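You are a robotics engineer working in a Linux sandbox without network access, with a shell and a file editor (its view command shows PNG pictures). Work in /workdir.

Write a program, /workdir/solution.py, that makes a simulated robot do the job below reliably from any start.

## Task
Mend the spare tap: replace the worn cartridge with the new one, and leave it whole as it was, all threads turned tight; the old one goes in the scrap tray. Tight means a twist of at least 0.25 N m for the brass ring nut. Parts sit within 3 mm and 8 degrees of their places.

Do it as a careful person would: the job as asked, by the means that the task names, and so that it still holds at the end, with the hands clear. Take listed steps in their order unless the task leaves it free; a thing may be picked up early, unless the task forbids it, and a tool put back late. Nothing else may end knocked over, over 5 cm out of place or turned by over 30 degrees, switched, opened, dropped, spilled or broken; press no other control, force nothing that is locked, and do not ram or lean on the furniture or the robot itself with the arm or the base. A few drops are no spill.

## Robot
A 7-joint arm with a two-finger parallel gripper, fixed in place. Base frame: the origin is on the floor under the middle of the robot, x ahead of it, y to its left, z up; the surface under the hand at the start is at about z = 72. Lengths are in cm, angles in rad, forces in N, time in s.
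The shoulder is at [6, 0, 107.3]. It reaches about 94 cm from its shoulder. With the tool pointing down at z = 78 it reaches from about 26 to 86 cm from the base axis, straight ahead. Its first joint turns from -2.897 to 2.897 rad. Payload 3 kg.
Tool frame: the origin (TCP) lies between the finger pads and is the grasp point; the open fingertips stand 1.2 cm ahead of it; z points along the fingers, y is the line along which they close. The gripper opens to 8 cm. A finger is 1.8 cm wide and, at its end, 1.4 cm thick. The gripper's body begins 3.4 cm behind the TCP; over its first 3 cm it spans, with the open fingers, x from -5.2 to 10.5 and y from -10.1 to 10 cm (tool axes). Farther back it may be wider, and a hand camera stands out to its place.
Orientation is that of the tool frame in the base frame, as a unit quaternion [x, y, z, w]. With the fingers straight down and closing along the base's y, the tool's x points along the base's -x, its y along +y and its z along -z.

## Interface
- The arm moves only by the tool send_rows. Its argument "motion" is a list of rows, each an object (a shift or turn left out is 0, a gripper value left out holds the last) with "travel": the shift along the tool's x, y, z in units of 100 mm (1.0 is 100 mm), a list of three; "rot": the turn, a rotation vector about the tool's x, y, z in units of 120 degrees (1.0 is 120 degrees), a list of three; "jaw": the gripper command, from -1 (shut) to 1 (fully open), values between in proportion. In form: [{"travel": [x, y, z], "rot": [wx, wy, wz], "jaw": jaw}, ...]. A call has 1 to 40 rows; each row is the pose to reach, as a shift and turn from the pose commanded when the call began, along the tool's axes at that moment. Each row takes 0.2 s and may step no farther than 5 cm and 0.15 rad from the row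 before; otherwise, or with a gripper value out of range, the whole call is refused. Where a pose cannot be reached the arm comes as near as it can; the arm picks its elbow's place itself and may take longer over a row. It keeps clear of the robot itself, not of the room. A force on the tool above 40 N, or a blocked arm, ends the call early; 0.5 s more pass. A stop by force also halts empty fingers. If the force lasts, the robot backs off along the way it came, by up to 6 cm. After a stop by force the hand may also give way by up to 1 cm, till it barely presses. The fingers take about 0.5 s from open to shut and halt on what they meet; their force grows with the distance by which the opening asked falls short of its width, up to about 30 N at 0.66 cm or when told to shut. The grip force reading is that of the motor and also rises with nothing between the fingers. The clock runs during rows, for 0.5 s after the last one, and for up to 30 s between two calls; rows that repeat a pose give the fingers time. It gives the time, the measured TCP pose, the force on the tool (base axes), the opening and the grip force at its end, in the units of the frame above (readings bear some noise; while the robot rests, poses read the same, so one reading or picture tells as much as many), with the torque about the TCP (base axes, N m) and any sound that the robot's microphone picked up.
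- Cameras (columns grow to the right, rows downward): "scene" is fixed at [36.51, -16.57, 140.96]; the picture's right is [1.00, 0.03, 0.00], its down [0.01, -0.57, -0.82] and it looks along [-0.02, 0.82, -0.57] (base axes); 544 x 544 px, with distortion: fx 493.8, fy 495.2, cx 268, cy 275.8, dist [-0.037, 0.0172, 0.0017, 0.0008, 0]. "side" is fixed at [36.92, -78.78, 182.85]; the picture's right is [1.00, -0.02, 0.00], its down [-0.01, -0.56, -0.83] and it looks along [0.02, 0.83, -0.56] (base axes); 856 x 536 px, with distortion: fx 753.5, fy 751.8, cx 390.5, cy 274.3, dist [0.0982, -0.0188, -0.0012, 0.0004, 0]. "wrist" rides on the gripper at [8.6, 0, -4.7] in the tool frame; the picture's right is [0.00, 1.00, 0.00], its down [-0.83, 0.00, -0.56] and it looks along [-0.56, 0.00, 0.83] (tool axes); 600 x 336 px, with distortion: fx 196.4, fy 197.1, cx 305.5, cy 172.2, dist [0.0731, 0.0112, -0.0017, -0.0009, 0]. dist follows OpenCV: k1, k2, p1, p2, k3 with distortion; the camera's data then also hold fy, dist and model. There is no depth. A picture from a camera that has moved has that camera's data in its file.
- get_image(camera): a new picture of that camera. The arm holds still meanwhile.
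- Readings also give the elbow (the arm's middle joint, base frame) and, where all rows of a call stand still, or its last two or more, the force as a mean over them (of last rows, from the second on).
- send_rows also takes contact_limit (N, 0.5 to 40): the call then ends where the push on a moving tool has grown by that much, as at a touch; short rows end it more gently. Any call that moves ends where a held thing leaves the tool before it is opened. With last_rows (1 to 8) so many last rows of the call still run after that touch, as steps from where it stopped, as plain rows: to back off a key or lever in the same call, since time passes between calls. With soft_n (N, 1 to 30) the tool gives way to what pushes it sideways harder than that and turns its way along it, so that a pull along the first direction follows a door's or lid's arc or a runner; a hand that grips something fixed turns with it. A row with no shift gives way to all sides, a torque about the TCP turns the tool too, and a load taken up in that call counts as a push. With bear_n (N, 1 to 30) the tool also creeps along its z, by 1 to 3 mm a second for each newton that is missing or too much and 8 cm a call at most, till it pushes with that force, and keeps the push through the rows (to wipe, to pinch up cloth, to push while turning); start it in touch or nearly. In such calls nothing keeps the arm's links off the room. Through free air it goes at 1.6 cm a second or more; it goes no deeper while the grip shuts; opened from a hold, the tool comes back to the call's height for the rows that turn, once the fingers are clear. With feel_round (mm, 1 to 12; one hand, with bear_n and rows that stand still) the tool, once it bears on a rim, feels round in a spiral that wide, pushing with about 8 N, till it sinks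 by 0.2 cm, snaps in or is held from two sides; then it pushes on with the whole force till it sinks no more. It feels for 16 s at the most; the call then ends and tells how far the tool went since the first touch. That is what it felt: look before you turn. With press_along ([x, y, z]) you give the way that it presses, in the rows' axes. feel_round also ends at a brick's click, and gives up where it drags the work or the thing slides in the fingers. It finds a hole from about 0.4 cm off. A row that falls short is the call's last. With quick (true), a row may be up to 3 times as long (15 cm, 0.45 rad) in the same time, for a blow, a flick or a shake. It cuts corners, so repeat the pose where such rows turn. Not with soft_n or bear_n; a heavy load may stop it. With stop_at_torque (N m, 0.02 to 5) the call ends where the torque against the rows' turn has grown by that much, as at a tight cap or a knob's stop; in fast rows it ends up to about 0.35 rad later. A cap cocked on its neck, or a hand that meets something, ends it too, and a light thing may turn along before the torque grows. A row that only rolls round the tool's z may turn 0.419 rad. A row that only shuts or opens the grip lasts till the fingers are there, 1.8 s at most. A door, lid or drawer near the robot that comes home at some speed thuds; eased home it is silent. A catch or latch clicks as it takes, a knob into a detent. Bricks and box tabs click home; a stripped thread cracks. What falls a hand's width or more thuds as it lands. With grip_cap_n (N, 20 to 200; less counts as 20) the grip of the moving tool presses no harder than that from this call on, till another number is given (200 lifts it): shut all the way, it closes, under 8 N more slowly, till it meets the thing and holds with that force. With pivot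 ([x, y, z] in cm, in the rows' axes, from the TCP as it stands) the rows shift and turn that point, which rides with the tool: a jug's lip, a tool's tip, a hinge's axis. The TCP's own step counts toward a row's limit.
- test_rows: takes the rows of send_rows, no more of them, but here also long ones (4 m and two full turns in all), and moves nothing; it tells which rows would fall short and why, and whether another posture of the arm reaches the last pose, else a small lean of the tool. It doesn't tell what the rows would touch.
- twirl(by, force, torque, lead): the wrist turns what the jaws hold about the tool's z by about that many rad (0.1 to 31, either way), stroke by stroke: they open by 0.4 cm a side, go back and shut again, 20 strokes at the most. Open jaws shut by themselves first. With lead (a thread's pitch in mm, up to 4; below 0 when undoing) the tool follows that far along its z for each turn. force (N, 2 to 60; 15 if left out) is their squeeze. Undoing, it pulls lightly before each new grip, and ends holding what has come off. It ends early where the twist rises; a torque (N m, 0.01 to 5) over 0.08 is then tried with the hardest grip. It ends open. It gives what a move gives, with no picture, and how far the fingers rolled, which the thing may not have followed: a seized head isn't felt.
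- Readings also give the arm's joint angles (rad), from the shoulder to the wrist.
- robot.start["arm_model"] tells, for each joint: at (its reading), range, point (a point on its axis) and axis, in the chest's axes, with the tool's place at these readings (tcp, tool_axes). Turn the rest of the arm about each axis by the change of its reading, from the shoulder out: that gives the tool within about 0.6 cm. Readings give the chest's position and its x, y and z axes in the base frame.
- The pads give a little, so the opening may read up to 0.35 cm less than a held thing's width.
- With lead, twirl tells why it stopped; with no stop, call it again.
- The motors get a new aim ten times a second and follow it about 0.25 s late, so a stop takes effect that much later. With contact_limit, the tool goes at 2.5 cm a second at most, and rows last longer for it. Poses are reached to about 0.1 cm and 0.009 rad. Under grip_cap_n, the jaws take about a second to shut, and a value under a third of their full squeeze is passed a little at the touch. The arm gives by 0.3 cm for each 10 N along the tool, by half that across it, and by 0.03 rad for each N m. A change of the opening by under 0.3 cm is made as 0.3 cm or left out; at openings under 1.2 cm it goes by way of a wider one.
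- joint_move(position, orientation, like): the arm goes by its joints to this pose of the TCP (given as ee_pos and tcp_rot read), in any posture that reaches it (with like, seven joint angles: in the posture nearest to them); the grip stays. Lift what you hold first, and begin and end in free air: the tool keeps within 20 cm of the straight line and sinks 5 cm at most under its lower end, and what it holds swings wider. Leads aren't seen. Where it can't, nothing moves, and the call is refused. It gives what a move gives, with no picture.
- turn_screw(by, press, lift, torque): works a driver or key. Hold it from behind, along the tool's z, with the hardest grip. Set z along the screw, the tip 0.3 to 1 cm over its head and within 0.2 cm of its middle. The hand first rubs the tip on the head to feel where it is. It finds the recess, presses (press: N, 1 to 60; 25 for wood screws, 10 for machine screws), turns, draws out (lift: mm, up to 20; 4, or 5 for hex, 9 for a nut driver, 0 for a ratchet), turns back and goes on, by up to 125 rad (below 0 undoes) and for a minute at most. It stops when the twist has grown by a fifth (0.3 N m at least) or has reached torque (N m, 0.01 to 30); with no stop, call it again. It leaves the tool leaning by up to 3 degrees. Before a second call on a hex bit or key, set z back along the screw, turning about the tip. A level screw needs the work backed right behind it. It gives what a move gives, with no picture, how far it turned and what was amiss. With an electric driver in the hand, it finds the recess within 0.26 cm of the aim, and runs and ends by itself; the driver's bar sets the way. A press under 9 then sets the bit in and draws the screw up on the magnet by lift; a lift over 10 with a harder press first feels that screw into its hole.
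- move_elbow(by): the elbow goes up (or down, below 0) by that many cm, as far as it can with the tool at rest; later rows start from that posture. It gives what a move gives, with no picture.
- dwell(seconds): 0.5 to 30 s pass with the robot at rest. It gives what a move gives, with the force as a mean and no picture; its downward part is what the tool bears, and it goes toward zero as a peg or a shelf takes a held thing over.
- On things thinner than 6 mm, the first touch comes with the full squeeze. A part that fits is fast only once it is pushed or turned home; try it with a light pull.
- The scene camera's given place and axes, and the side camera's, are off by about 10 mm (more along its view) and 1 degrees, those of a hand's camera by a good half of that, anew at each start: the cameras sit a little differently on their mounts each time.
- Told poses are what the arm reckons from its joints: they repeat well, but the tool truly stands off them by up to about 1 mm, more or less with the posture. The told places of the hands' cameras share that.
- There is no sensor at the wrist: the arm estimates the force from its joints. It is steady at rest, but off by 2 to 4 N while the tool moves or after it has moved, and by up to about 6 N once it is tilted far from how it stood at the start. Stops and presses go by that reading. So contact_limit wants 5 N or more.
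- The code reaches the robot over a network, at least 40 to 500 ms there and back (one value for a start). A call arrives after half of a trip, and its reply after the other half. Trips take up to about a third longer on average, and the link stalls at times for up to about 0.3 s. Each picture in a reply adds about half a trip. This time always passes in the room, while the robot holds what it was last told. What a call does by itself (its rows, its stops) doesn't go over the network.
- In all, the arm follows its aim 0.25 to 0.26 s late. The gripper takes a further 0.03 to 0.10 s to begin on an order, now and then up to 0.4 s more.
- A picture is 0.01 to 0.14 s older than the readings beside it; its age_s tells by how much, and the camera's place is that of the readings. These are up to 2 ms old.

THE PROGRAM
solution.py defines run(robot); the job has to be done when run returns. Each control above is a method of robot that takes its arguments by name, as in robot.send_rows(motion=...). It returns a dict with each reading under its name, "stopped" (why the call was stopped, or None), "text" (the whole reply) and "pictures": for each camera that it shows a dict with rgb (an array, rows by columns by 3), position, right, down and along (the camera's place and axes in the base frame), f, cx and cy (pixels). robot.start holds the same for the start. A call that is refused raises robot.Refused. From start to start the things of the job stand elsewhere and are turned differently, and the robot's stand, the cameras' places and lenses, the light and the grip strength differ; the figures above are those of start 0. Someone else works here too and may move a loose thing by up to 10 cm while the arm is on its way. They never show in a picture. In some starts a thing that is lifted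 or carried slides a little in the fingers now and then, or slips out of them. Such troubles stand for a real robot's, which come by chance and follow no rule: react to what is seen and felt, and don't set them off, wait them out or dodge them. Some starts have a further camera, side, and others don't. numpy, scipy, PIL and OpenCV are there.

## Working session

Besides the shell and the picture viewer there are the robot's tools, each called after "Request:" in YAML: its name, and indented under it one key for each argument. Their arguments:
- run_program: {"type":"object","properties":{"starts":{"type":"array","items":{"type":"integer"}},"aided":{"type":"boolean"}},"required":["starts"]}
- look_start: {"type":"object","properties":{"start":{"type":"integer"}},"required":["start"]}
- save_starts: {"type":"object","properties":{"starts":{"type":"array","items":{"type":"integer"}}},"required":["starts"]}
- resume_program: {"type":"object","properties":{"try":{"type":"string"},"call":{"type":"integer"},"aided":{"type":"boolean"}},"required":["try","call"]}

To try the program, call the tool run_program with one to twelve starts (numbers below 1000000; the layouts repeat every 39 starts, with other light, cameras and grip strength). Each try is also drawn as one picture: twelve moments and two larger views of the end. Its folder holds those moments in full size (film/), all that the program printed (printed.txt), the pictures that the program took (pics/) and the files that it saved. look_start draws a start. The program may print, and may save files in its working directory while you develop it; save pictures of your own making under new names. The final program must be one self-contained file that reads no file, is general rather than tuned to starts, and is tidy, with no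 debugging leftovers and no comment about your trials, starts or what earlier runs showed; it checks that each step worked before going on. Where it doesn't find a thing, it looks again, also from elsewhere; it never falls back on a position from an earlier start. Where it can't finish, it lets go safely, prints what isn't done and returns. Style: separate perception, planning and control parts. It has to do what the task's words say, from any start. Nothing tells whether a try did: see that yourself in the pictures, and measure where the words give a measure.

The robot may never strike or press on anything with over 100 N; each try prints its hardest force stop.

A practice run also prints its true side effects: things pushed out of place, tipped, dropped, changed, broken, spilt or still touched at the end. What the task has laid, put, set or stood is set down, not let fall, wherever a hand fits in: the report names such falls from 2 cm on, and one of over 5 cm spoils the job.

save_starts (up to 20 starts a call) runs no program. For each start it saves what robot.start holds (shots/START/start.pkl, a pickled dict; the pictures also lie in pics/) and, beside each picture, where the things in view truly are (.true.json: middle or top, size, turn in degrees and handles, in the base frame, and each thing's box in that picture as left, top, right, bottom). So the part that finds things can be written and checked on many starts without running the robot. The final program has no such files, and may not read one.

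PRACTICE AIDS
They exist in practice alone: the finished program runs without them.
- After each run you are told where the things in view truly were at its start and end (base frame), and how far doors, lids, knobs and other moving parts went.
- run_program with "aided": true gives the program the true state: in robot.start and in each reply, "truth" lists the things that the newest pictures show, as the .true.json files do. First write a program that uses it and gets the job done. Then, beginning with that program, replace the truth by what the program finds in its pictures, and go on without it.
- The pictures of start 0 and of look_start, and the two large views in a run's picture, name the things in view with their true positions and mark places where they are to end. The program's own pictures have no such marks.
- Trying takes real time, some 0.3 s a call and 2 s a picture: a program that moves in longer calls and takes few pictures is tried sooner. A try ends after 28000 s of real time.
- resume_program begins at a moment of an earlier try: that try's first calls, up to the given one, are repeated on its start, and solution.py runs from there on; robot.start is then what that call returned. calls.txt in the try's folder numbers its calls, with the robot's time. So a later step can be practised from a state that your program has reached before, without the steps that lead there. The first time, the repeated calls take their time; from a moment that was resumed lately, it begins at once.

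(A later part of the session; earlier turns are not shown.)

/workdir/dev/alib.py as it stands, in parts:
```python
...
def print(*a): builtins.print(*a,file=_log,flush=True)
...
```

```bash
cd /workdir && cat dev/a2.py && cat dev/fit0.py && cat dev/col.py dev/mont.py dev/ov1.py
```

```text
def run(robot):
    a=Arm(robot)
    try: job(a); builtins.print('done')
    except Lost:
        print('LOST',a.held,a.p,a.truth[a.held]); k=a.held; a.held=None
        a.call('dwell',seconds=3); a.jaw(8); a.go((np.r_[a.p[:2],100],None)); a.pic('lost'); a.pic('lost','scene'); print('LOST at rest',a.truth[k])
def job(a):
    c=foot(a,'dome')*[1,1,0]; U,V=unit(-45),unit(45)
    P=lambda u,v,z:c+u*U+v*V+z*Z
    a.go((P(2,-8,105),225)); a.pic('survey')
    a.go((P(0,-8,95),225)); a.pic('survey')
    a.go((P(0,-2,101),225),(P(-3,0,101),315)); a.pic('survey')
    a.go((P(0,0,100),225)); a.pic('survey')
    a.go((P(0,0,100),135)); a.pic('survey')
    def axis():
        t=a.truth.get('spare tap')
        return (np.array(t['centre'])-5.25*unit(t['yaw']))*[1,1,0] if t else c
    def dy(): return a.truth['spare tap']['yaw']+45 if 'spare tap' in a.truth else 0
    park={'lever':(2,-21),'dome':(-10,-20),'nut':(-20,-20)}
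    def stroke(da,lead=0,step=15,tag='stroke',dz=0,**kw):
        n=int(np.ceil(abs(da)/step)); rows=[{'travel':[0,0,(dz-lead*da/360)*i/n/10],'rot':[0,0,-da*i/n/120]} for i in range(1,n+1)]
        return a.take(a.robot.send_rows(motion=rows,**kw),tag)
    def off(k,az):
        a.go((axis()+96*Z,az),w=8); a.go((axis()+(SEAT[k]+GRIP[k]+4)*Z,az)); a.pic(k+'_on_tap')
        a.go((axis()+(SEAT[k]+GRIP[k])*Z,az),step=1,hold=1,w=4 if k=='old' else 8)
        a.held=NAMES[k]; a.jaw(0)
        if k=='nut':
            for i in range(7):
                room=np.degrees(a.last['joint angles'][6]+3.5)
                stroke(min(room,290),0.2); print('nut',a.truth[NAMES[k]]['foot_top_z'],'tap yaw',dy())
                if i>=3:
                    z=a.p[2]; r=a.go((a.p+0.8*Z,None),step=0.1,contact_limit=6,tag='try')
                    if not r['stopped']: break
                a.jaw(6.5); stroke(-np.degrees(1.9-a.last['joint angles'][6]),step=22); a.jaw(0)
        else:
            a.go((a.p+0.9*Z,None),step=0.3,tag='pull')
        a.go((np.r_[a.p[:2],94],None),step=2,tag='lift'); a.pic(k+'_lifted')
    def put(k,xy,z,az):
        a.go((np.r_[xy[:2],94],az),(np.r_[xy[:2],z+GRIP[k]+1.5],az),tag='carry',step=3)
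        a.go((np.r_[xy[:2],z+GRIP[k]-1.5],az),step=0.4,contact_limit=6,tag='set')
        a.jaw(4 if k=='old' else 8); a.held=None
        a.go((a.p+6*Z,None)); a.pic(k+'_parked'); a.go((np.r_[a.p[:2],96],None))
    def pick(k,az):
        for i in range(3):
            f=foot(a,k); a.go((np.r_[f[:2],96],az),w=8); a.pic(k+'_far')
            f=foot(a,k); a.go((f+(GRIP[k]+6)*Z,az)); a.pic(k+'_near')
            if np.linalg.norm(f-foot(a,k))>0.3: a.go((np.r_[a.p[:2],96],None)); continue
            if k=='lever': az=135+a.truth[NAMES[k]]['yaw']+45
            a.go((f+(GRIP[k]+2.5)*Z,az),step=2); a.pic(k+'_close')
            if np.linalg.norm(f-foot(a,k))>0.3: a.go((np.r_[a.p[:2],96],None)); continue
            a.go((f+GRIP[k]*Z,az),step=1,hold=1)
            if np.linalg.norm(f-foot(a,k))>0.3: a.go((np.r_[a.p[:2],96],None)); continue
            break
        a.held=NAMES[k]; a.jaw(0); a.pic(k+'_picked')
        a.go((np.r_[a.p[:2],94.5],None),tag='lift',step=3)
    def fit(k,az,z):
        az+=dy()
        a.go((axis()+94.5*Z,az),tag='carry',step=3); a.pic(k+'_over')
        off=(foot(a,k)-a.p)*[1,1,0]; off*=np.linalg.norm(off)>0.15; t=axis()-off
        a.go((t+z*Z,az),step=1)
        home=SEAT[k]+(a.p-foot(a,k))[2]+(0.6 if k=='nut' else 0)
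        a.go((t+(home-0.6)*Z,az),step=0.4,contact_limit=6,tag='insert')
        if a.p[2]>home+0.4:
            a.take(a.robot.send_rows(motion=[{}]*3,bear_n=8,feel_round=4),'FEEL')
        if a.p[2]>home+0.4: print('BLOCKED',k); raise Lost()
        if k!='nut':
            r=a.take(a.robot.send_rows(motion=[{}]*10,bear_n=15 if k=='new' else 30,soft_n=3),'BEAR'); print(a.truth[NAMES[k]])
            if k!='new' and 'heard' not in r['text']:
                print('NOSNAP',k)
                for i in range(3): a.go((a.p-0.2*Z,None),step=0.1,hold=2,tag='PUSH')
    def leave(k):
        a.jaw(8); a.held=None; a.go((np.r_[a.p[:2],93.5],None)); a.pic(k+'_fitted'); print(a.truth[NAMES[k]]); a.go((np.r_[a.p[:2],96],None))
    off('lever',135); put('lever',P(*park['lever'],0),72,135)
    off('dome',225); put('dome',P(*park['dome'],0),72,225)
    off('nut',135); put('nut',P(*park['nut'],0),72,300)
    off('old',225+dy()); put('old',np.array(a.truth['floor']['top']),73.4,225)
    rib=a.truth[NAMES['new']]['yaw']-90
    opts=[(rib+90*k-135)%360+135 for k in range(4)]; az=min(opts,key=lambda z:abs(z-190)); fz=(az-rib+225-130)%360+130
    print('rib',rib,'az',az,'fit',fz)
    pick('new',az); fit('new',fz,92.5); leave('new')
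    pick('nut',300); fit('nut',300,91.5); a.jaw(6)
    for i in range(4):
        r=a.call('twirl',by=12,force=15,lead=2,torque=0.35); print(a.truth[NAMES['nut']],'tap yaw',dy())
        if r['stopped']: break
    a.go((np.r_[a.p[:2],86.1],300)); base=[]
    for i in range(8): base.append(stroke(-3,tag='base')['wrist_torque'][2])
    stroke(24); a.jaw(0); a.go((a.p-0.35*Z,None),hold=1); T=[]; Y=[]
    for i in range(8): T.append(stroke(-3,tag='tight')['wrist_torque'][2]); Y.append((a.truth[NAMES['nut']]['yaw'],dy()))
    print('TORQUE',np.array(base),np.array(T)-base,Y,a.last['grasp_force'])
    leave('nut')
    for k,az,z in[('dome',225,91.5),('lever',135,91.7)]:
        pick(k,az); fit(k,az,z); leave(k)
    a.go((P(0,-8,105),225)); a.pic('end'); print(a.truth)
import numpy as np, cv2, pickle, glob, sys
from scipy.spatial.transform import Rotation as Rot
from scipy.optimize import least_squares
from scipy.ndimage import map_coordinates, gaussian_filter1d
np.set_printoptions(precision=3, suppress=True, linewidth=160)
Z=np.array([0,0,1.])
def rz(a): return Rot.from_rotvec([0,0,a]).as_matrix()
class View:
    def __init__(s,p):
        s.img=p['rgb'].astype(np.float32); s.p0=np.array(p['position'])
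        R=np.column_stack([p['right'],p['down'],p['along']]); u,_,vt=np.linalg.svd(R); s.R0=u@vt
        s.f=np.array([p['f'],p['fy']]); s.c=np.array([p['cx'],p['cy']]); s.k=np.array(p['dist']); s.set(np.zeros(6))
    def set(s,d):
        s.p=s.p0+s.R0@d[:3]; s.R=s.R0@Rot.from_rotvec(d[3:6]).as_matrix()
    def proj(s,P):
        q=(P-s.p)@s.R; z=np.maximum(q[...,2],1e-2); x=q[...,0]/z; y=q[...,1]/z; r=x*x+y*y
        k1,k2,p1,p2,k3=s.k; g=1+r*(k1+r*(k2+r*k3))
        return np.stack([x*g+2*p1*x*y+p2*(r+2*x*x), y*g+p1*(r+2*y*y)+2*p2*x*y],-1)*s.f+s.c
    def ray(s,px):
        K=np.array([[s.f[0],0,s.c[0]],[0,s.f[1],s.c[1]],[0,0,1]])
        n=cv2.undistortPointsIter(np.array(px,float).reshape(-1,1,2),K,s.k,None,None,(3,50,1e-9))[:,0]
        return np.c_[n,np.ones(len(n))]@s.R.T
    def sample(s,px):
        return cv2.remap(s.img,px[...,0].astype(np.float32),px[...,1].astype(np.float32),cv2.INTER_CUBIC,borderMode=cv2.BORDER_REPLICATE)
def box(u0,u1,v0,v1,z0,z1,C,corner,rt,rb,n=30):
    t=(np.arange(n)+.5)/n
    us=u0+corner+(u1-u0-2*corner)*t; vs=v0+corner+(v1-v0-2*corner)*t; o=np.ones(n)
    P=np.vstack([np.c_[us,o*v0],np.c_[o*u1,vs],np.c_[us,o*v1],np.c_[o*u0,vs]])
    M=np.repeat([[0,-1,0],[1,0,0],[0,1,0],[-1,0,0]],n,0).astype(float)
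    P=np.c_[P,np.zeros(4*n)]
    front=((C-P)*M).sum(1)>0
    r=np.where(front,rb,rt)[:,None]
    P=P-r*M; P[:,2]=np.where(front,z0+rb,z1-rt)
    T=np.cross(Z,M); N=np.cross(T,P-C); N/=np.linalg.norm(N,axis=1)[:,None]; N*=np.sign((N*M).sum(1))[:,None]
    return P+r*N,T,N
def green(c): return (c[...,1]-c[...,0])/(c[...,1]+c[...,0]+10)
def search(v,P,T,N,reach,sign):
    q=v.proj(P); t=v.proj(P+0.01*T)-q; t/=np.linalg.norm(t,axis=1)[:,None]+1e-12; n=np.c_[t[:,1],-t[:,0]]
    n*=np.sign(((v.proj(P+0.01*N)-q)*n).sum(1))[:,None]
    s=np.arange(-reach-3,reach+3.01,0.5)
    pr=sum(v.sample(q[:,None]+s[None,:,None]*n[:,None]+k*t[:,None]) for k in(-1,0,1))/3
    g=sign*gaussian_filter1d(pr[...,0],1.5,axis=1,order=1)*2
    gi,go=green(pr[:,:-12]),green(pr[:,12:])
    good=(gi>0.04)&(go<-0.02) if sign>0 else (go>0.04)&(gi<-0.08)
    sc=np.where(good,g[:,6:-6],0); i=sc.argmax(1)+6; a=np.arange(len(q))
    l,m,r=g[a,i-1],g[a,i],g[a,i+1]
    ok=(sc.max(1)>5)&(m>=l)&(m>=r)&(q>reach+4).all(1)&(q<np.array(v.img.shape[1::-1])-reach-5).all(1)&(((P-v.p)@v.R[:,2])>1)
    off=s[i]+0.5*(l-r)/(2*(l-2*m+r)-1e-9)
    return ok,q+off[:,None]*n,n
def models(x,v):
    out=[]
    for pose,args,sign in [(x[6:10],lambda C:box(-26,26,-12,12,-1,0,C,2.5,x[17],x[18],40),1),(np.r_[x[10:12],x[8],x[12]],lambda C:box(-x[13],x[13],-x[14],x[14],0,x[15],C,0.5,x[16],x[19],30),-1)]:
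        R=rz(pose[3]); P,T,N=args((v.p-pose[:3])@R); out.append((P@R.T+pose[:3],T@R.T,N@R.T,sign))
    return out
def calib(V,x,free,verbose=True):
    for reach in [8,5,3,2]:
        M=[]
        for v in V:
            v.set(x[:6]); M.append([search(v,P,T,N,reach,sg) for P,T,N,sg in models(x,v)])
        def res(y):
            xx=x.copy(); xx[free]=y; o=[]
            for v,m in zip(V,M):
                v.set(xx[:6])
                for (P,T,N,sg),(ok,q,n) in zip(models(xx,v),m): o.append(((v.proj(P[ok])-q[ok])*n[ok]).sum(1))
            res.parts=o
            return np.concatenate(o)
        x[free]=least_squares(res,x[free],loss='cauchy',f_scale=reach/6).x; r=res(x[free])
    if verbose:
        print(len(r),np.median(abs(r)),'he',x[:3],np.degrees(x[3:6]),'mat',x[6:9],np.degrees(x[9]),'block',x[10:12],np.degrees(x[12]),x[13:])
        print(np.array([np.sqrt(np.mean(np.minimum(p**2,1))) if len(p) else 0 for p in res.parts]))
    return x
if __name__=='__main__':
    files=sorted(glob.glob('/workdir/runs/003_start0/p*_wrist.pkl'))
    V=[View(pickle.load(open(f,'rb'))['pic']) for f in files]
    a=-np.pi/4
    x=np.array([0.05,0,-0.45,-0.003,0.008,0, 42.1,59.0,73,a, 42.1,59.0,a, 8.5,6,3.5,0.1,0.1,0.1,0.1])
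    x=calib(V,x,[0,1,2,3,4,5,6,7,9,10,11,12,13,14,15])
    x=calib(V,x,[0,1,2,3,4,5,6,7,9,10,11,12,13,14,15,16,17,18,19])
    np.save('x0.npy',x)
import numpy as np, cv2, pickle, glob
from fit0 import View
def ld(f):
    d=pickle.load(open(f,'rb')); d['pic']['rgb']=cv2.imread(f[:-4]+'.png')[...,::-1].copy(); return d
U=np.array([1,-1,0])/2**.5; V=np.array([1,1,0])/2**.5; Z=np.array([0,0,1.])
for r in sorted(glob.glob('../runs/015_*')+glob.glob('../runs/020_*')):
    d=ld(r+'/p00_survey.pkl'); v=View(d['pic']); t=d['truth']; c=np.array(t['chrome dome']['centre'])*[1,1,0]
    out=r[-11:]
    def col(P):
        q=v.proj(np.array(P)); s=np.median(v.sample(q[None])[0],0); return '| %3d %5.2f %5.2f '%(s[1],np.log((s[0]+6)/(s[1]+6)),np.log((s[2]+6)/(s[1]+6)))
    out+=col([c+u*U-15*V+72*Z for u in range(-25,25,2)])
    out+=col([c+u*U-9*V+73*Z for u in range(-20,12,2)])
    out+=col([c+u*U-4.5*V+77.5*Z for u in range(-5,9)])
    out+=col([c+u*U-6*V+73.4*Z for u in range(19,24)])
    n=np.array(t['new cartridge']['centre']); out+=col([n+dz*Z for dz in(-1,-.5,0,.5)])
    out+=col([c+u*U+90.8*Z for u in range(4,9)])
    im=v.img[20:60,200:400,1]; out+='noise %.1f'%np.std(im-cv2.blur(im,(3,3)))
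    print(out, np.round(v.f),np.round(v.k[:2],2))
import sys, cv2, numpy as np
# mont.py out cols scale [crop x0,y0,x1,y1|-] files...
out,cols,sc,crop=sys.argv[1],int(sys.argv[2]),float(sys.argv[3]),sys.argv[4]
ims=[]
for f in sys.argv[5:]:
    im=cv2.imread(f)
    if crop!='-':
        x0,y0,x1,y1=map(int,crop.split(',')); im=im[y0:y1,x0:x1]
    im=cv2.resize(im,None,fx=sc,fy=sc,interpolation=cv2.INTER_CUBIC if sc>1 else cv2.INTER_AREA)
    cv2.putText(im,'/'.join(f.split('/')[-2:])[-30:],(3,14),0,0.45,(0,255,255),1)
    ims.append(im)
h=max(i.shape[0] for i in ims); w=max(i.shape[1] for i in ims)
ims=[cv2.copyMakeBorder(i,0,h-i.shape[0],0,w-i.shape[1],0) for i in ims]
while len(ims)%cols: ims.append(np.zeros_like(ims[0]))
cv2.imwrite(out,np.vstack([np.hstack(ims[i:i+cols]) for i in range(0,len(ims),cols)]))
from fit0 import *
x=np.load('x0.npy')
def ld(f):
    v=View(pickle.load(open('/workdir/runs/'+f+'_wrist.pkl','rb'))['pic']); v.set(x[:6]); return v
def draw(v,c,circles,half=55,S=6,zc=2,lines=[],gain=1.5):
    q=v.proj(c+zc*Z); x0,y0=(q-half).astype(int)
    M=np.array([[S,0,-x0*S+(S-1)/2],[0,S,-y0*S+(S-1)/2]])
    im=cv2.warpAffine(v.img[...,::-1],M,(2*half*S,2*half*S),flags=cv2.INTER_CUBIC); im=np.clip(im*gain,0,255).astype(np.uint8)
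    a=np.linspace(0,2*np.pi,40,endpoint=False)
    pts=[c+np.c_[r*np.cos(a),r*np.sin(a),0*a+z] for r,z in circles]+[c+np.linspace(A,B,8) for A,B in lines]
    for P in pts:
        for p in v.proj(P)@M[:,:2].T+M[:,2]: cv2.circle(im,tuple(np.round(p).astype(int).tolist()),1,(0,255,255),-1)
    return im
if __name__=='__main__':
    c=np.array([27.27,68.13,73]); R=rz(np.radians(-5)); sq=[R@np.array([a,b,6.9]) for a,b in[(.45,.45),(.45,-.45),(-.45,-.45),(-.45,.45)]]
    L=[(sq[i],sq[i-1]) for i in range(4)]
    ci=[(1.75,0),(1.75,3.6),(1.2,3.6),(1.2,5.0)]
    ims=[draw(ld(f),c,ci,half=h,S=S,zc=4,lines=L) for f,h,S in [('007_start0/p00',80,4),('003_start0/p08',53,6),('003_start0/p10',53,6),('004_start0/p15',80,4),('003_start0/p09',40,8),('003_start0/p06',40,8)]]
    ims=[cv2.resize(i,(640,640)) for i in ims]
    cv2.imwrite('../v/m.png',np.vstack([np.hstack(ims[:3]),np.hstack(ims[3:])]))
```

View /workdir/start0/pics/000_scene.png

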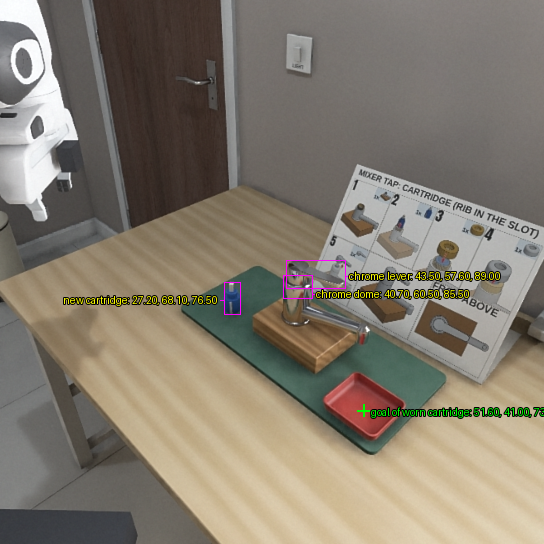

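```bash
cd /workdir && ls runs/020_start9 && python dev/mont.py v/m.png 3 1 - runs/020_start9/p0[0-9]*.png runs/020_start9/p1[0-4]*.png && python dev/mont.py v/m2.png 3 1 - runs/020_start9/p1[5-9]*.png runs/020_start9/p[23]*.png
```

```text
calls.txt
film
film.png
log.txt
p00_survey.pkl
p00_survey.png
p01_survey.pkl
p01_survey.png
p02_survey.pkl
p02_survey.png
p03_survey.pkl
p03_survey.png
p04_survey.pkl
p04_survey.png
p05_lever_on_tap.pkl
p05_lever_on_tap.png
p06_lever_lifted.pkl
p06_lever_lifted.png
p07_lever_parked.pkl
p07_lever_parked.png
p08_dome_on_tap.pkl
p08_dome_on_tap.png
p09_dome_lifted.pkl
p09_dome_lifted.png
p10_dome_parked.pkl
p10_dome_parked.png
p11_nut_on_tap.pkl
p11_nut_on_tap.png
p12_nut_lifted.pkl
p12_nut_lifted.png
p13_nut_parked.pkl
p13_nut_parked.png
p14_old_on_tap.pkl
p14_old_on_tap.png
p15_old_lifted.pkl
p15_old_lifted.png
p16_old_parked.pkl
p16_old_parked.png
p17_new_far.pkl
p17_new_far.png
p18_new_near.pkl
p18_new_near.png
p19_new_close.pkl
p19_new_close.png
p20_new_picked.pkl
p20_new_picked.png
p21_new_over.pkl
p21_new_over.png
p22_new_fitted.pkl
p22_new_fitted.png
p23_nut_far.pkl
p23_nut_far.png
p24_nut_near.pkl
p24_nut_near.png
p25_nut_far.pkl
p25_nut_far.png
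p26_nut_near.pkl
p26_nut_near.png
p27_nut_close.pkl
p27_nut_close.png
p28_nut_picked.pkl
p28_nut_picked.png
p29_nut_over.pkl
p29_nut_over.png
p30_nut_fitted.pkl
p30_nut_fitted.png
p31_dome_far.pkl
p31_dome_far.png
p32_dome_near.pkl
p32_dome_near.png
p33_dome_close.pkl
p33_dome_close.png
p34_dome_picked.pkl
p34_dome_picked.png
p35_dome_over.pkl
p35_dome_over.png
p36_dome_fitted.pkl
p36_dome_fitted.png
p37_lever_far.pkl
p37_lever_far.png
p38_lever_near.pkl
p38_lever_near.png
p39_lever_close.pkl
p39_lever_close.png
p40_lever_picked.pkl
p40_lever_picked.png
p41_lever_over.pkl
p41_lever_over.png
p42_lever_fitted.pkl
p42_lever_fitted.png
p43_end.pkl
p43_end.png
pics
printed.txt
solution.py
```

View /workdir/v/m.png

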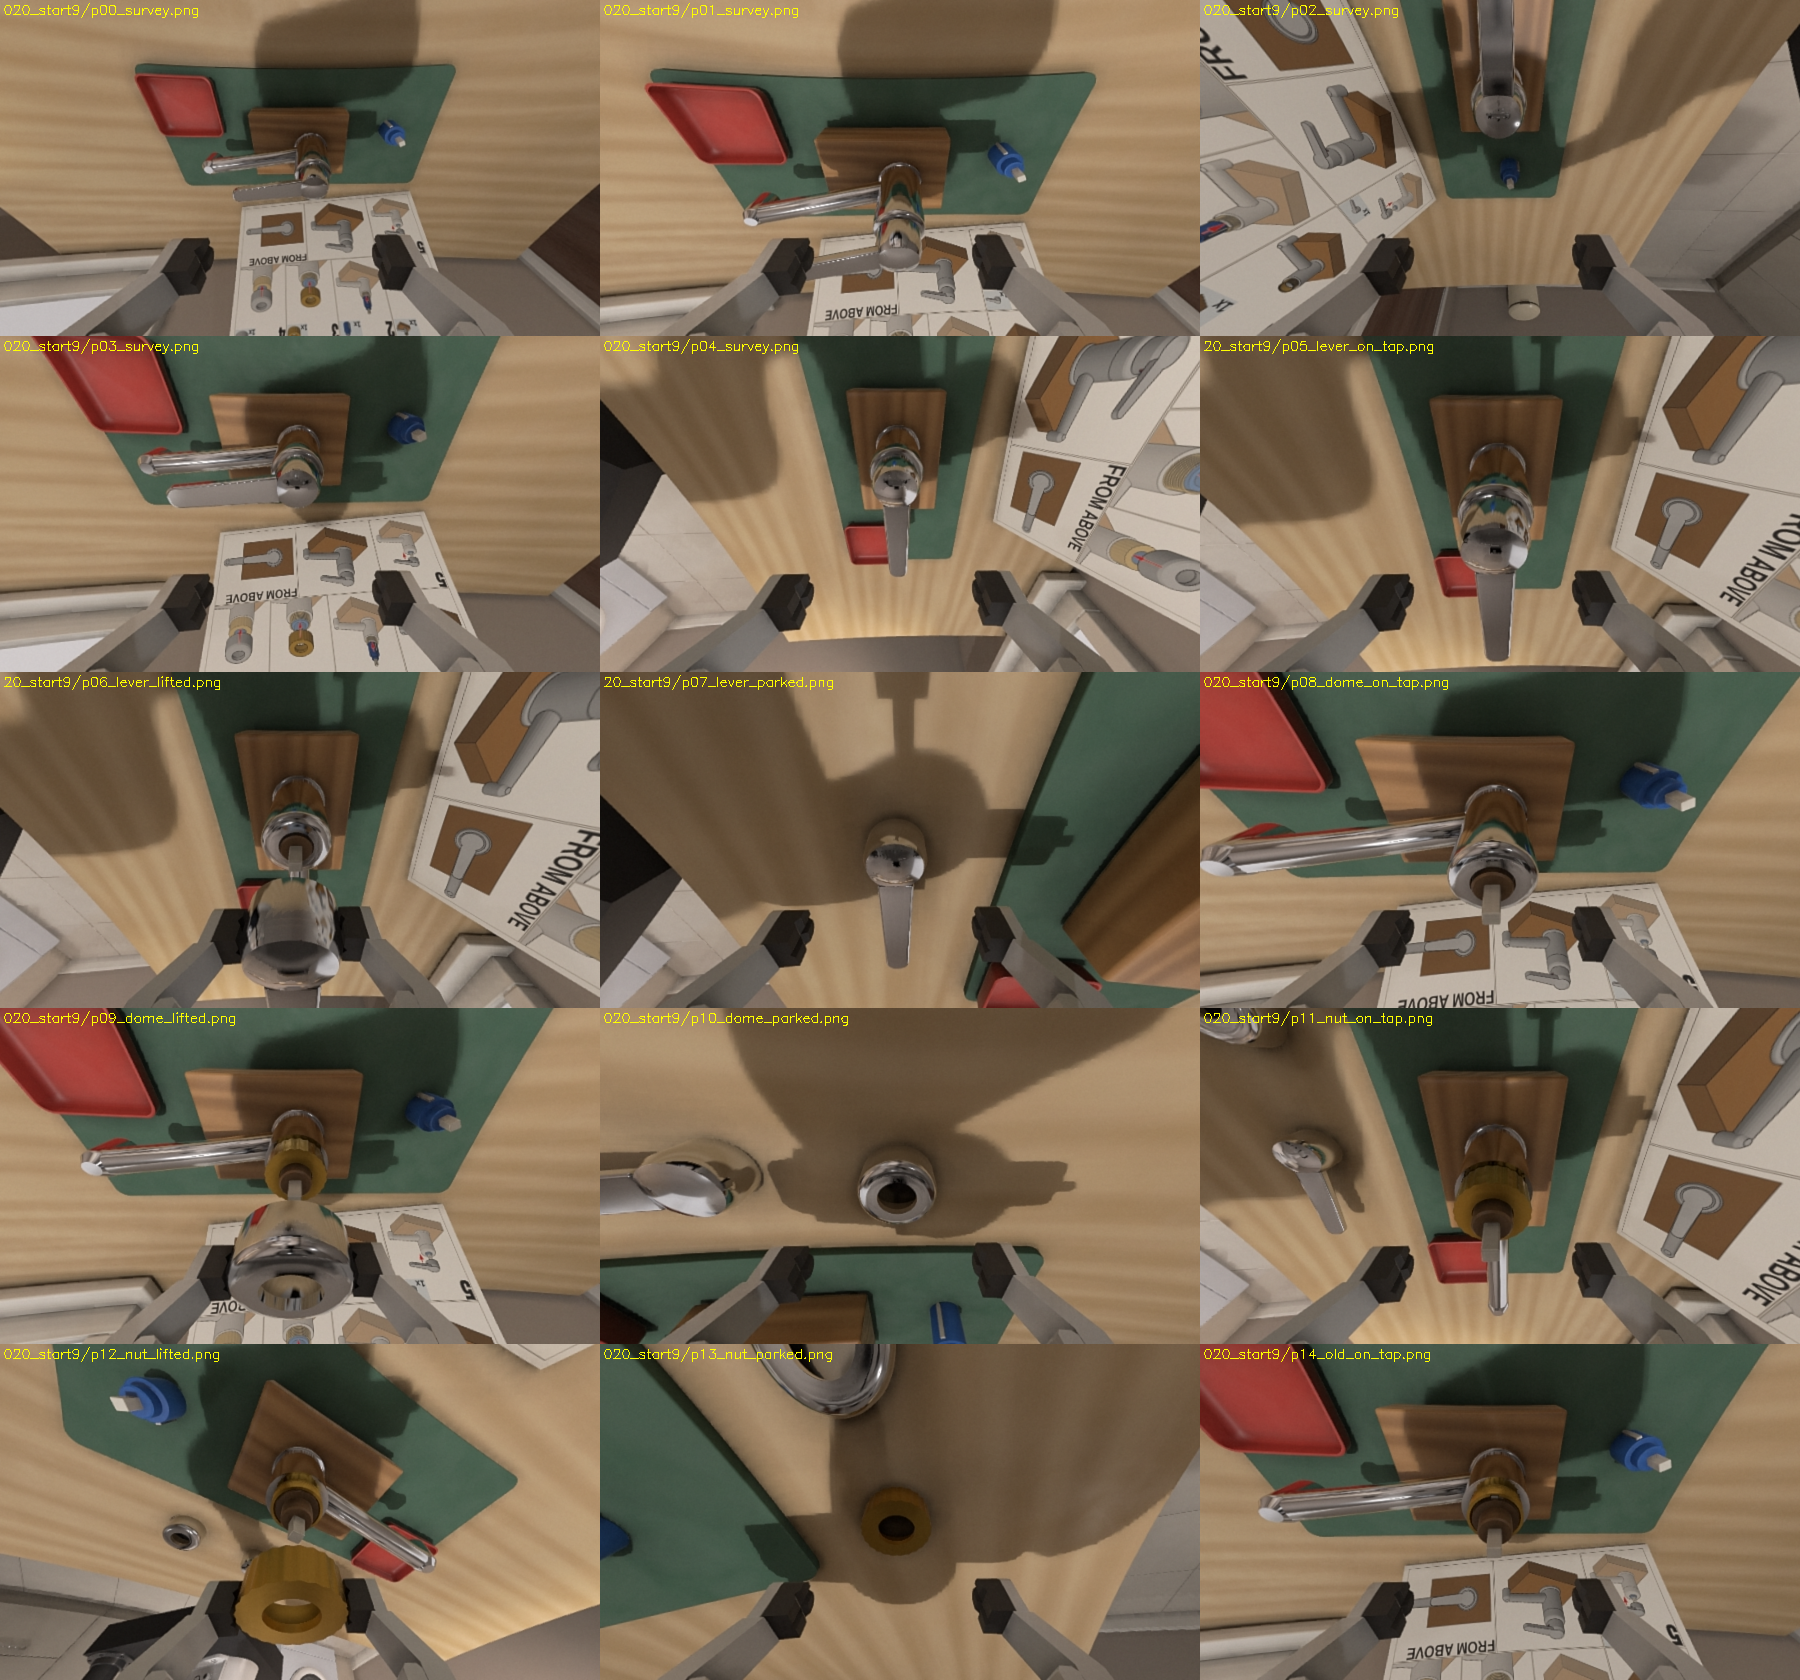

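View /workdir/v/m2.png

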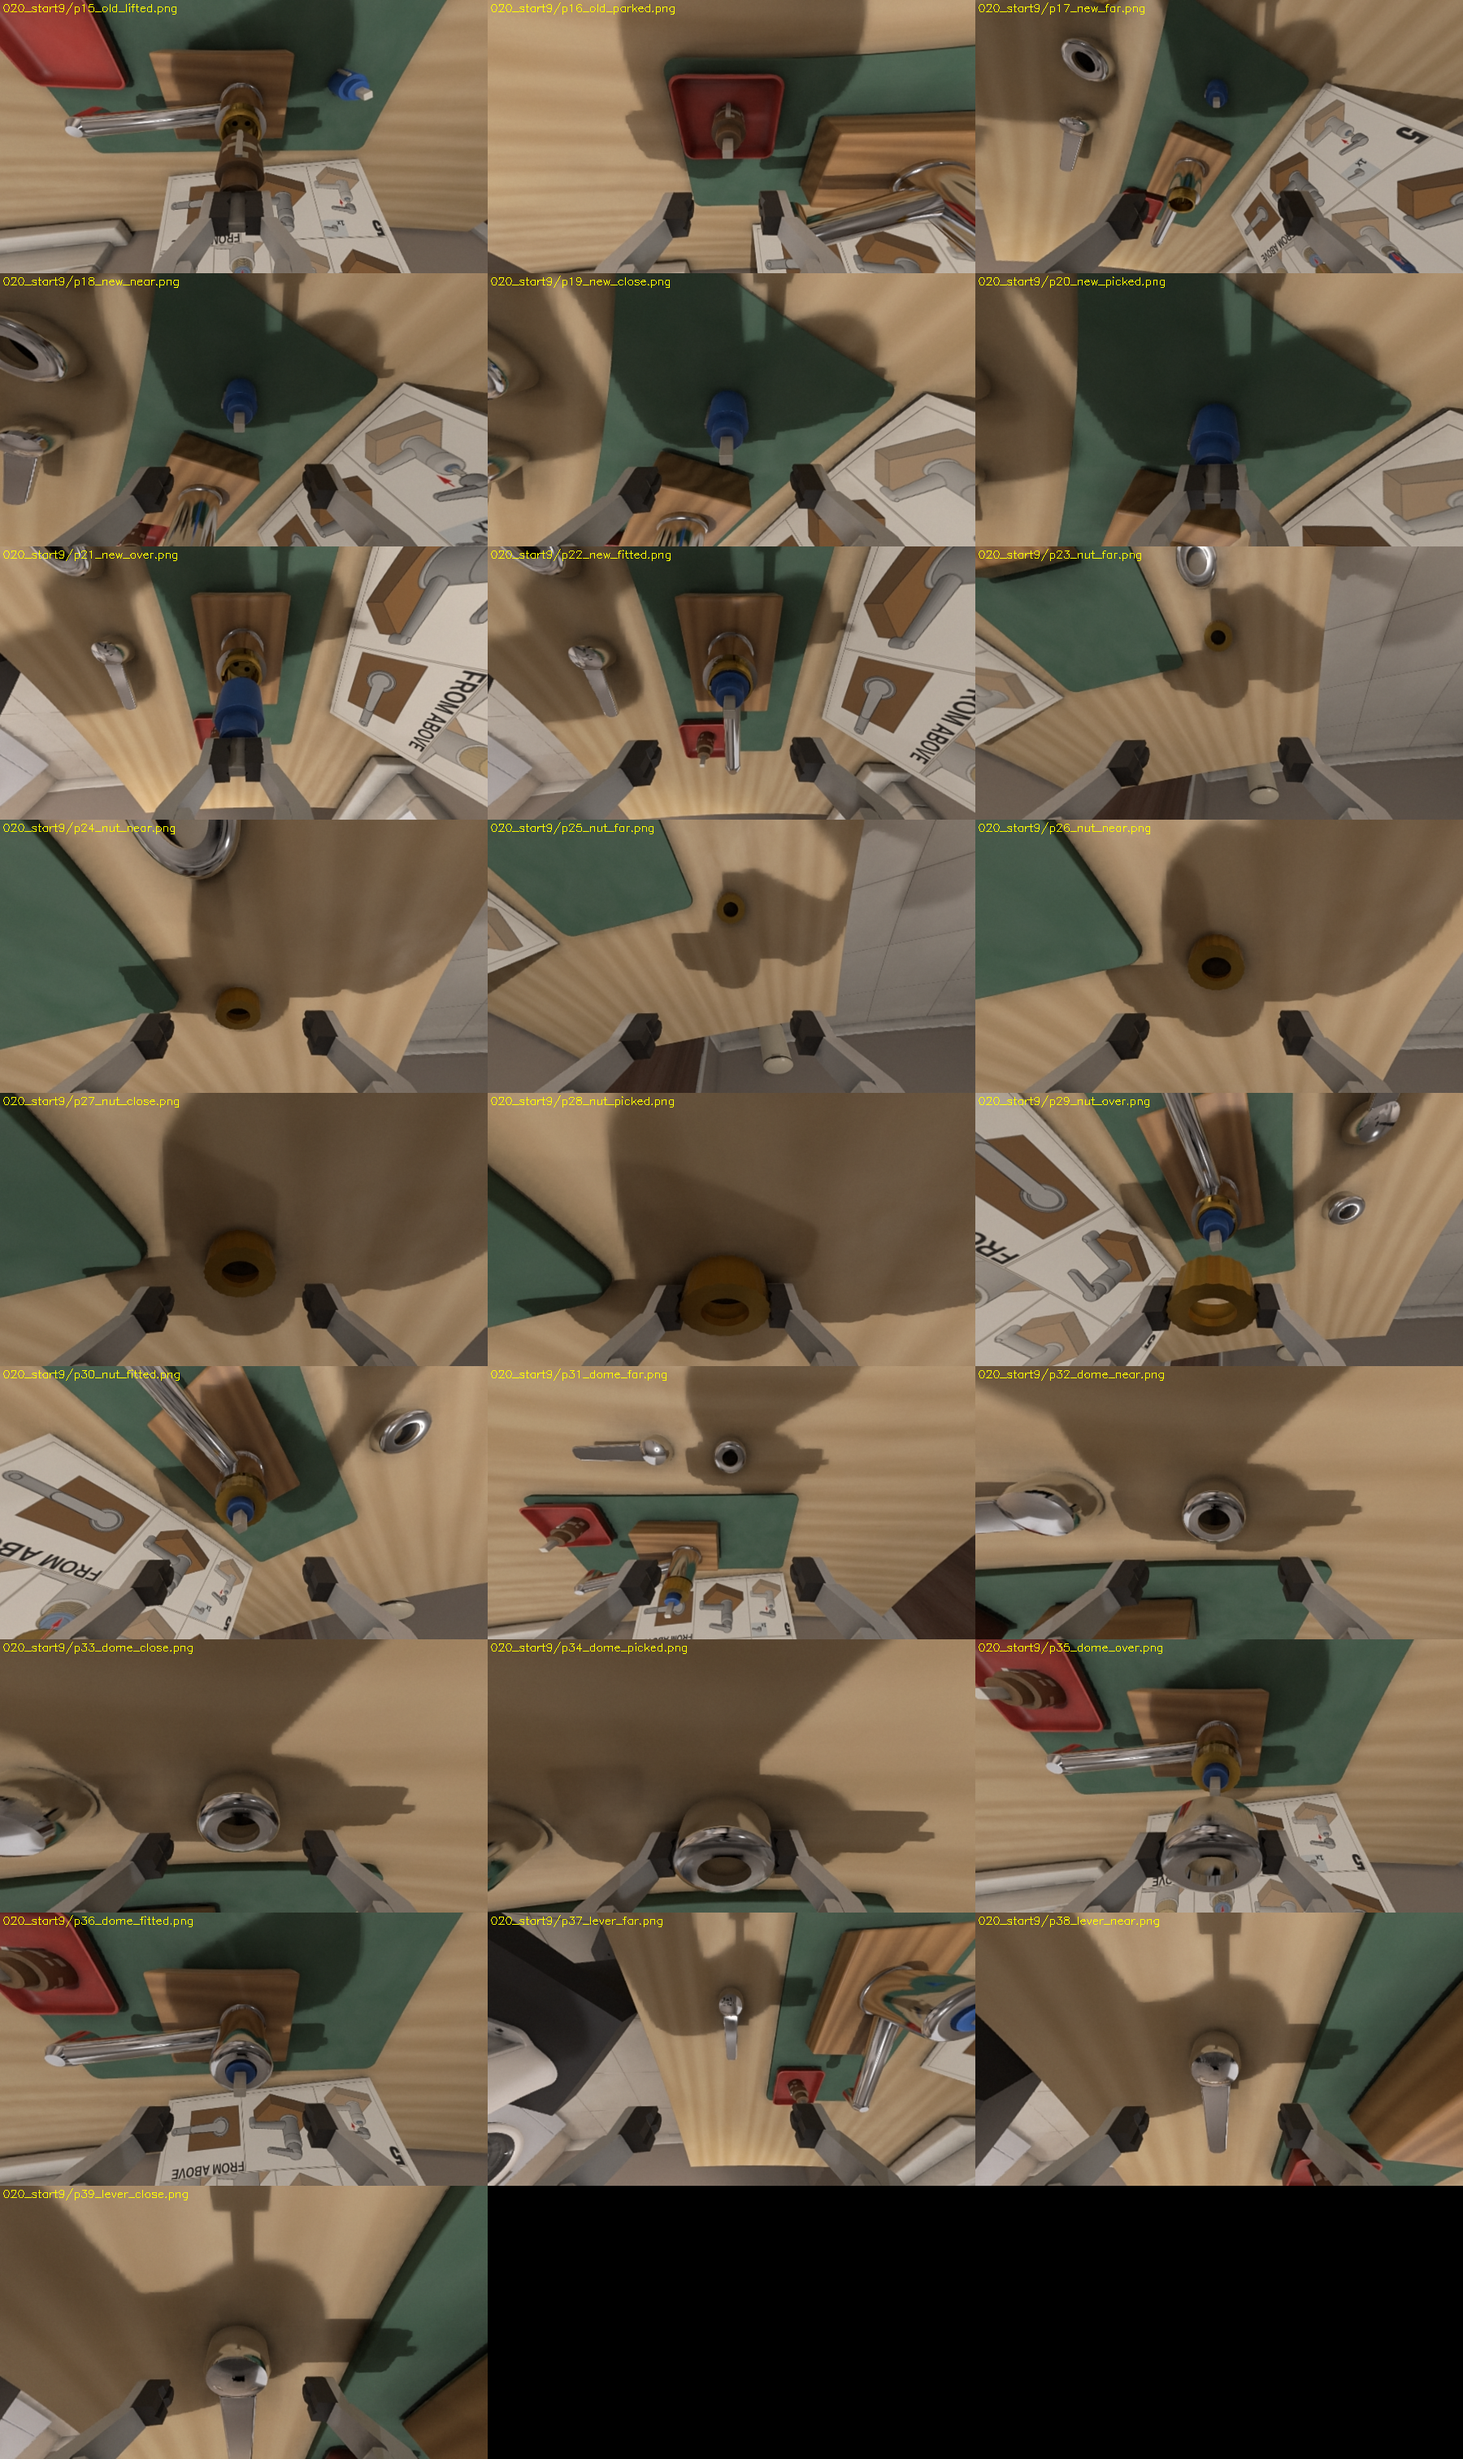

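```bash
cd /workdir && cat > /tmp/l.py <<'E'
import pickle,json,glob,numpy as np
np.set_printoptions(precision=1,suppress=True,linewidth=200)
for s in range(39):
    d=pickle.load(open(f'shots/{s}/start.pkl','rb'))
    t=json.load(open(glob.glob(f'shots/{s}/pics/*scene.true.json')[0]))
    t=t['things'] if isinstance(t,dict) else t
    T={x['name']:x for x in t}
    c=np.array(T['chrome dome']['centre']); n=np.array(T['new cartridge']['centre']) if 'new cartridge' in T else c*0
    print(s,c,n,'r %.0f %.0f'%(np.hypot(c[0]-6,c[1]),np.hypot(n[0]-6,n[1])),np.array(d['ee_pos']),list(d['pictures']),np.array(d['pictures']['scene']['position']),np.round(d['joint angles'][6],2))
print(t); print(d.keys())
E
python /tmp/l.py; python dev/mont.py v/m.png 8 0.42 - $(for i in $(seq 0 39); do echo shots/$i/pics/*scene.png; done)
```

```text
0 [40.7 60.5 85.5] [27.2 68.1 76.5] r 70 71 [  2.8  51.2 108.1] ['scene', 'wrist', 'side'] [ 36.5 -16.6 141. ] 1.56
1 [51.3 64.  85.5] [41.3 69.7 76.5] r 78 78 [ 32.3  40.5 112.7] ['scene', 'wrist', 'side'] [ 67.1 -12.5 135. ] 0.99
2 [51.3 56.9 85.5] [41.  66.1 76.5] r 73 75 [ 15.7  49.9 107. ] ['scene', 'wrist', 'side'] [  2.1  69.5 155.8] 1.38
3 [44.2 64.  85.5] [33.4 69.2 76.5] r 75 74 [ -1.1  40.2 113.7] ['scene', 'wrist', 'side'] [ 62.8 -19.6 142.9] 1.51
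4 [47.7 60.5 85.5] [36.7 67.5 76.5] r 73 74 [  1.2  38.1 108.9] ['scene', 'wrist', 'side'] [-13.1  58.1 161.3] 1.45
5 [44.2 64.  85.5] [33.7 68.3 76.5] r 75 74 [ 29.4  45.1 114.9] ['scene', 'wrist', 'side'] [ 67.6 -35.7 158.7] 1.09
6 [54.8 60.5 85.5] [43.9 69.1 76.5] r 78 79 [ 26.4  42.1 106.6] ['scene', 'wrist', 'side'] [ 73.3 -13.1 135.6] 1.12
7 [51.3 49.9 85.5] [38.8 58.7 76.5] r 67 67 [ 38.3   6.9 109.6] ['scene', 'wrist', 'side'] [-33.7  46.7 182.6] 0.26
8 [47.7 46.3 85.5] [34.3 54.  76.5] r 62 61 [ 28.7  43.8 111.6] ['scene', 'wrist', 'side'] [ 47.1 -24.2 143.2] 1.09
9 [40.7 53.4 85.5] [28.7 63.  76.5] r 64 67 [ 38.1  41.  107.1] ['scene', 'wrist', 'side'] [-27.6  38.9 138.4] 0.91
10 [58.3 56.9 85.5] [44.9 64.6 76.5] r 77 75 [ 43.   22.4 108.4] ['scene', 'wrist', 'side'] [ 67.7 -15.6 142.3] 0.54
11 [44.2 64.  85.5] [32.5 72.8 76.5] r 75 77 [ 44.9  28.  114.7] ['scene', 'wrist', 'side'] [-22.3  56.  146.2] 0.62
12 [40.7 60.5 85.5] [26.  72.7 76.5] r 70 75 [ 38.8  13.4 106.8] ['scene', 'wrist', 'side'] [-38.   42.3 184.4] 0.42
13 [51.3 56.9 85.5] [38.1 67.2 76.5] r 73 74 [ 40.1   9.1 105.9] ['scene', 'wrist', 'side'] [-14.5  42.9 152.5] 0.27
14 [40.7 67.5 85.5] [25.8 78.6 76.5] r 76 81 [ 16.9  47.  112.4] ['scene', 'wrist', 'side'] [ 66.6 -32.3 155.1] 1.34
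15 [47.7 60.5 85.5] [34.3 68.1 76.5] r 73 74 [ 18.2  50.3 114. ] ['scene', 'wrist', 'side'] [ 63.1 -42.1 154.9] 1.33
16 [44.2 64.  85.5] [30.8 71.7 76.5] r 75 76 [ 41.7  19.6 112.3] ['scene', 'wrist', 'side'] [-49.7  71.4 222.9] 0.49
17 [58.3 56.9 85.5] [44.9 64.6 76.5] r 77 75 [  6.9  39.9 114.7] ['scene', 'wrist', 'side'] [ 46.  -33.3 137.8] 1.41
18 [54.8 60.5 85.5] [41.4 68.1 76.5] r 78 77 [  3.6  46.  111.3] ['scene', 'wrist', 'side'] [ 64.9 -52.  160.9] 1.47
19 [47.7 67.5 85.5] [35.4 79.  76.5] r 79 84 [ 26.3  43.9 107.1] ['scene', 'wrist', 'side'] [-60.2  71.3 206.6] 1.14
20 [44.2 56.9 85.5] [30.6 66.4 76.5] r 69 71 [ -1.3  49.6 108. ] ['scene', 'wrist', 'side'] [-41.5  49.2 185.3] 1.6
21 [40.7 60.5 85.5] [28.9 68.5 76.5] r 70 72 [ 23.1  39.  106.6] ['scene', 'wrist', 'side'] [ 38.8 -44.8 158.4] 1.15
22 [51.3 56.9 85.5] [39.4 63.6 76.5] r 73 72 [ 37.9   9.2 106.7] ['scene', 'wrist', 'side'] [ 65.4 -16.5 148.6] 0.65
23 [47.7 67.5 85.5] [33.  76.2 76.5] r 79 81 [ 14.9  41.9 108.7] ['scene', 'wrist', 'side'] [ 39.9  -6.  147.8] 1.35
24 [54.8 53.4 85.5] [45.2 60.1 76.5] r 72 72 [ 45.4   1.4 109.5] ['scene', 'wrist', 'side'] [  0.1  62.  158.9] 0.04
25 [47.7 67.5 85.5] [33.6 77.7 76.5] r 79 82 [ 36.4  29.2 114.5] ['scene', 'wrist', 'side'] [ -0.9  72.9 160.1] 0.76
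26 [47.7 67.5 85.5] [35.4 78.5 76.5] r 79 84 [ 18.5  49.8 112.3] ['scene', 'wrist', 'side'] [ 67.8  -6.  134.5] 1.32
27 [54.8 60.5 85.5] [43.4 66.8 76.5] r 78 77 [ 31.6  36.8 112.3] ['scene', 'wrist', 'side'] [ 58.7 -14.7 143.1] 0.96
28 [51.3 64.  85.5] [41.5 69.2 76.5] r 78 78 [ 44.7  19.1 110.4] ['scene', 'wrist', 'side'] [-24.1  51.8 142.1] 0.46
29 [47.7 53.4 85.5] [34.1 63.  76.5] r 68 69 [ 48.5  20.3 112. ] ['scene', 'wrist', 'side'] [-16.1  47.6 149.1] 0.44
30 [54.8 60.5 85.5] [44.2 70.2 76.5] r 78 80 [ 38.7  13.7 110.9] ['scene', 'wrist', 'side'] [-25.2  74.9 189.8] 0.38
31 [40.7 67.5 85.5] [30.3 71.9 76.5] r 76 76 [ 39.2  12.2 108. ] ['scene', 'wrist', 'side'] [-49.   63.2 178.9] 0.38
32 [47.7 46.3 85.5] [32.9 57.8 76.5] r 62 64 [ 14.7  38.9 113.2] ['scene', 'wrist', 'side'] [ 44.4 -60.8 148.7] 1.35
33 [51.3 64.  85.5] [41.6 71.6 76.5] r 78 80 [ 14.2  52.9 112.7] ['scene', 'wrist', 'side'] [ 71.6 -23.6 178.7] 1.41
34 [54.8 60.5 85.5] [45.9 68.  76.5] r 78 79 [ 17.   43.5 107.7] ['scene', 'wrist', 'side'] [ 59.9 -34.9 178.6] 1.32
35 [47.7 67.5 85.5] [38.7 75.6 76.5] r 79 82 [ 27.8  48.6 113.2] ['scene', 'wrist', 'side'] [ 49.5  -9.5 133. ] 1.15
36 [47.7 60.5 85.5] [38.2 68.8 76.5] r 73 76 [ 35.5  43.3 105.1] ['scene', 'wrist', 'side'] [ 55.9 -40.2 164. ] 0.97
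37 [47.7 53.4 85.5] [35.7 62.2 76.5] r 68 69 [ 46.1  21.3 109.9] ['scene', 'wrist', 'side'] [-24.   48.2 134.6] 0.49
38 [47.7 60.5 85.5] [35.5 71.8 76.5] r 73 78 [  3.3  38.5 112.2] ['scene', 'wrist', 'side'] [ 69.2 -20.3 137.9] 1.43
[{'name': 'new cartridge', 'centre': [35.5, 71.8, 76.5], 'size': [3.5, 3.7, 6.9], 'yaw': -82.0, 'tilt': 0, 'foot_top_z': [73.0, 79.9], 'box': [287, 262, 302, 291]}, {'name': 'chrome dome', 'centre': [47.7, 60.5, 85.5], 'size': [5.5, 5.5, 2.6], 'yaw': -45.0, 'tilt': 0, 'foot_top_z': [84.2, 86.8], 'box': [318, 268, 344, 288]}, {'name': 'chrome lever', 'centre': [50.6, 57.6, 89.0], 'size': [12.5, 4.4, 4.3], 'yaw': -45.0, 'tilt': 0, 'foot_top_z': [86.8, 91.2], 'box': [321, 254, 361, 281]}, {'name': 'scrap tray', 'top': [58.7, 41.0, 73.4], 'size': [9.8, 8.8], 'yaw': -45.0}]
dict_keys(['stopped', 'text', 'time_s', 'ee_pos', 'tcp_rot', 'ft_force', 'wrist_torque', 'gripper_width', 'grasp_force', 'joint angles', 'elbow', 'chest position', 'chest axes', 'pictures', 'arm_model'])
```

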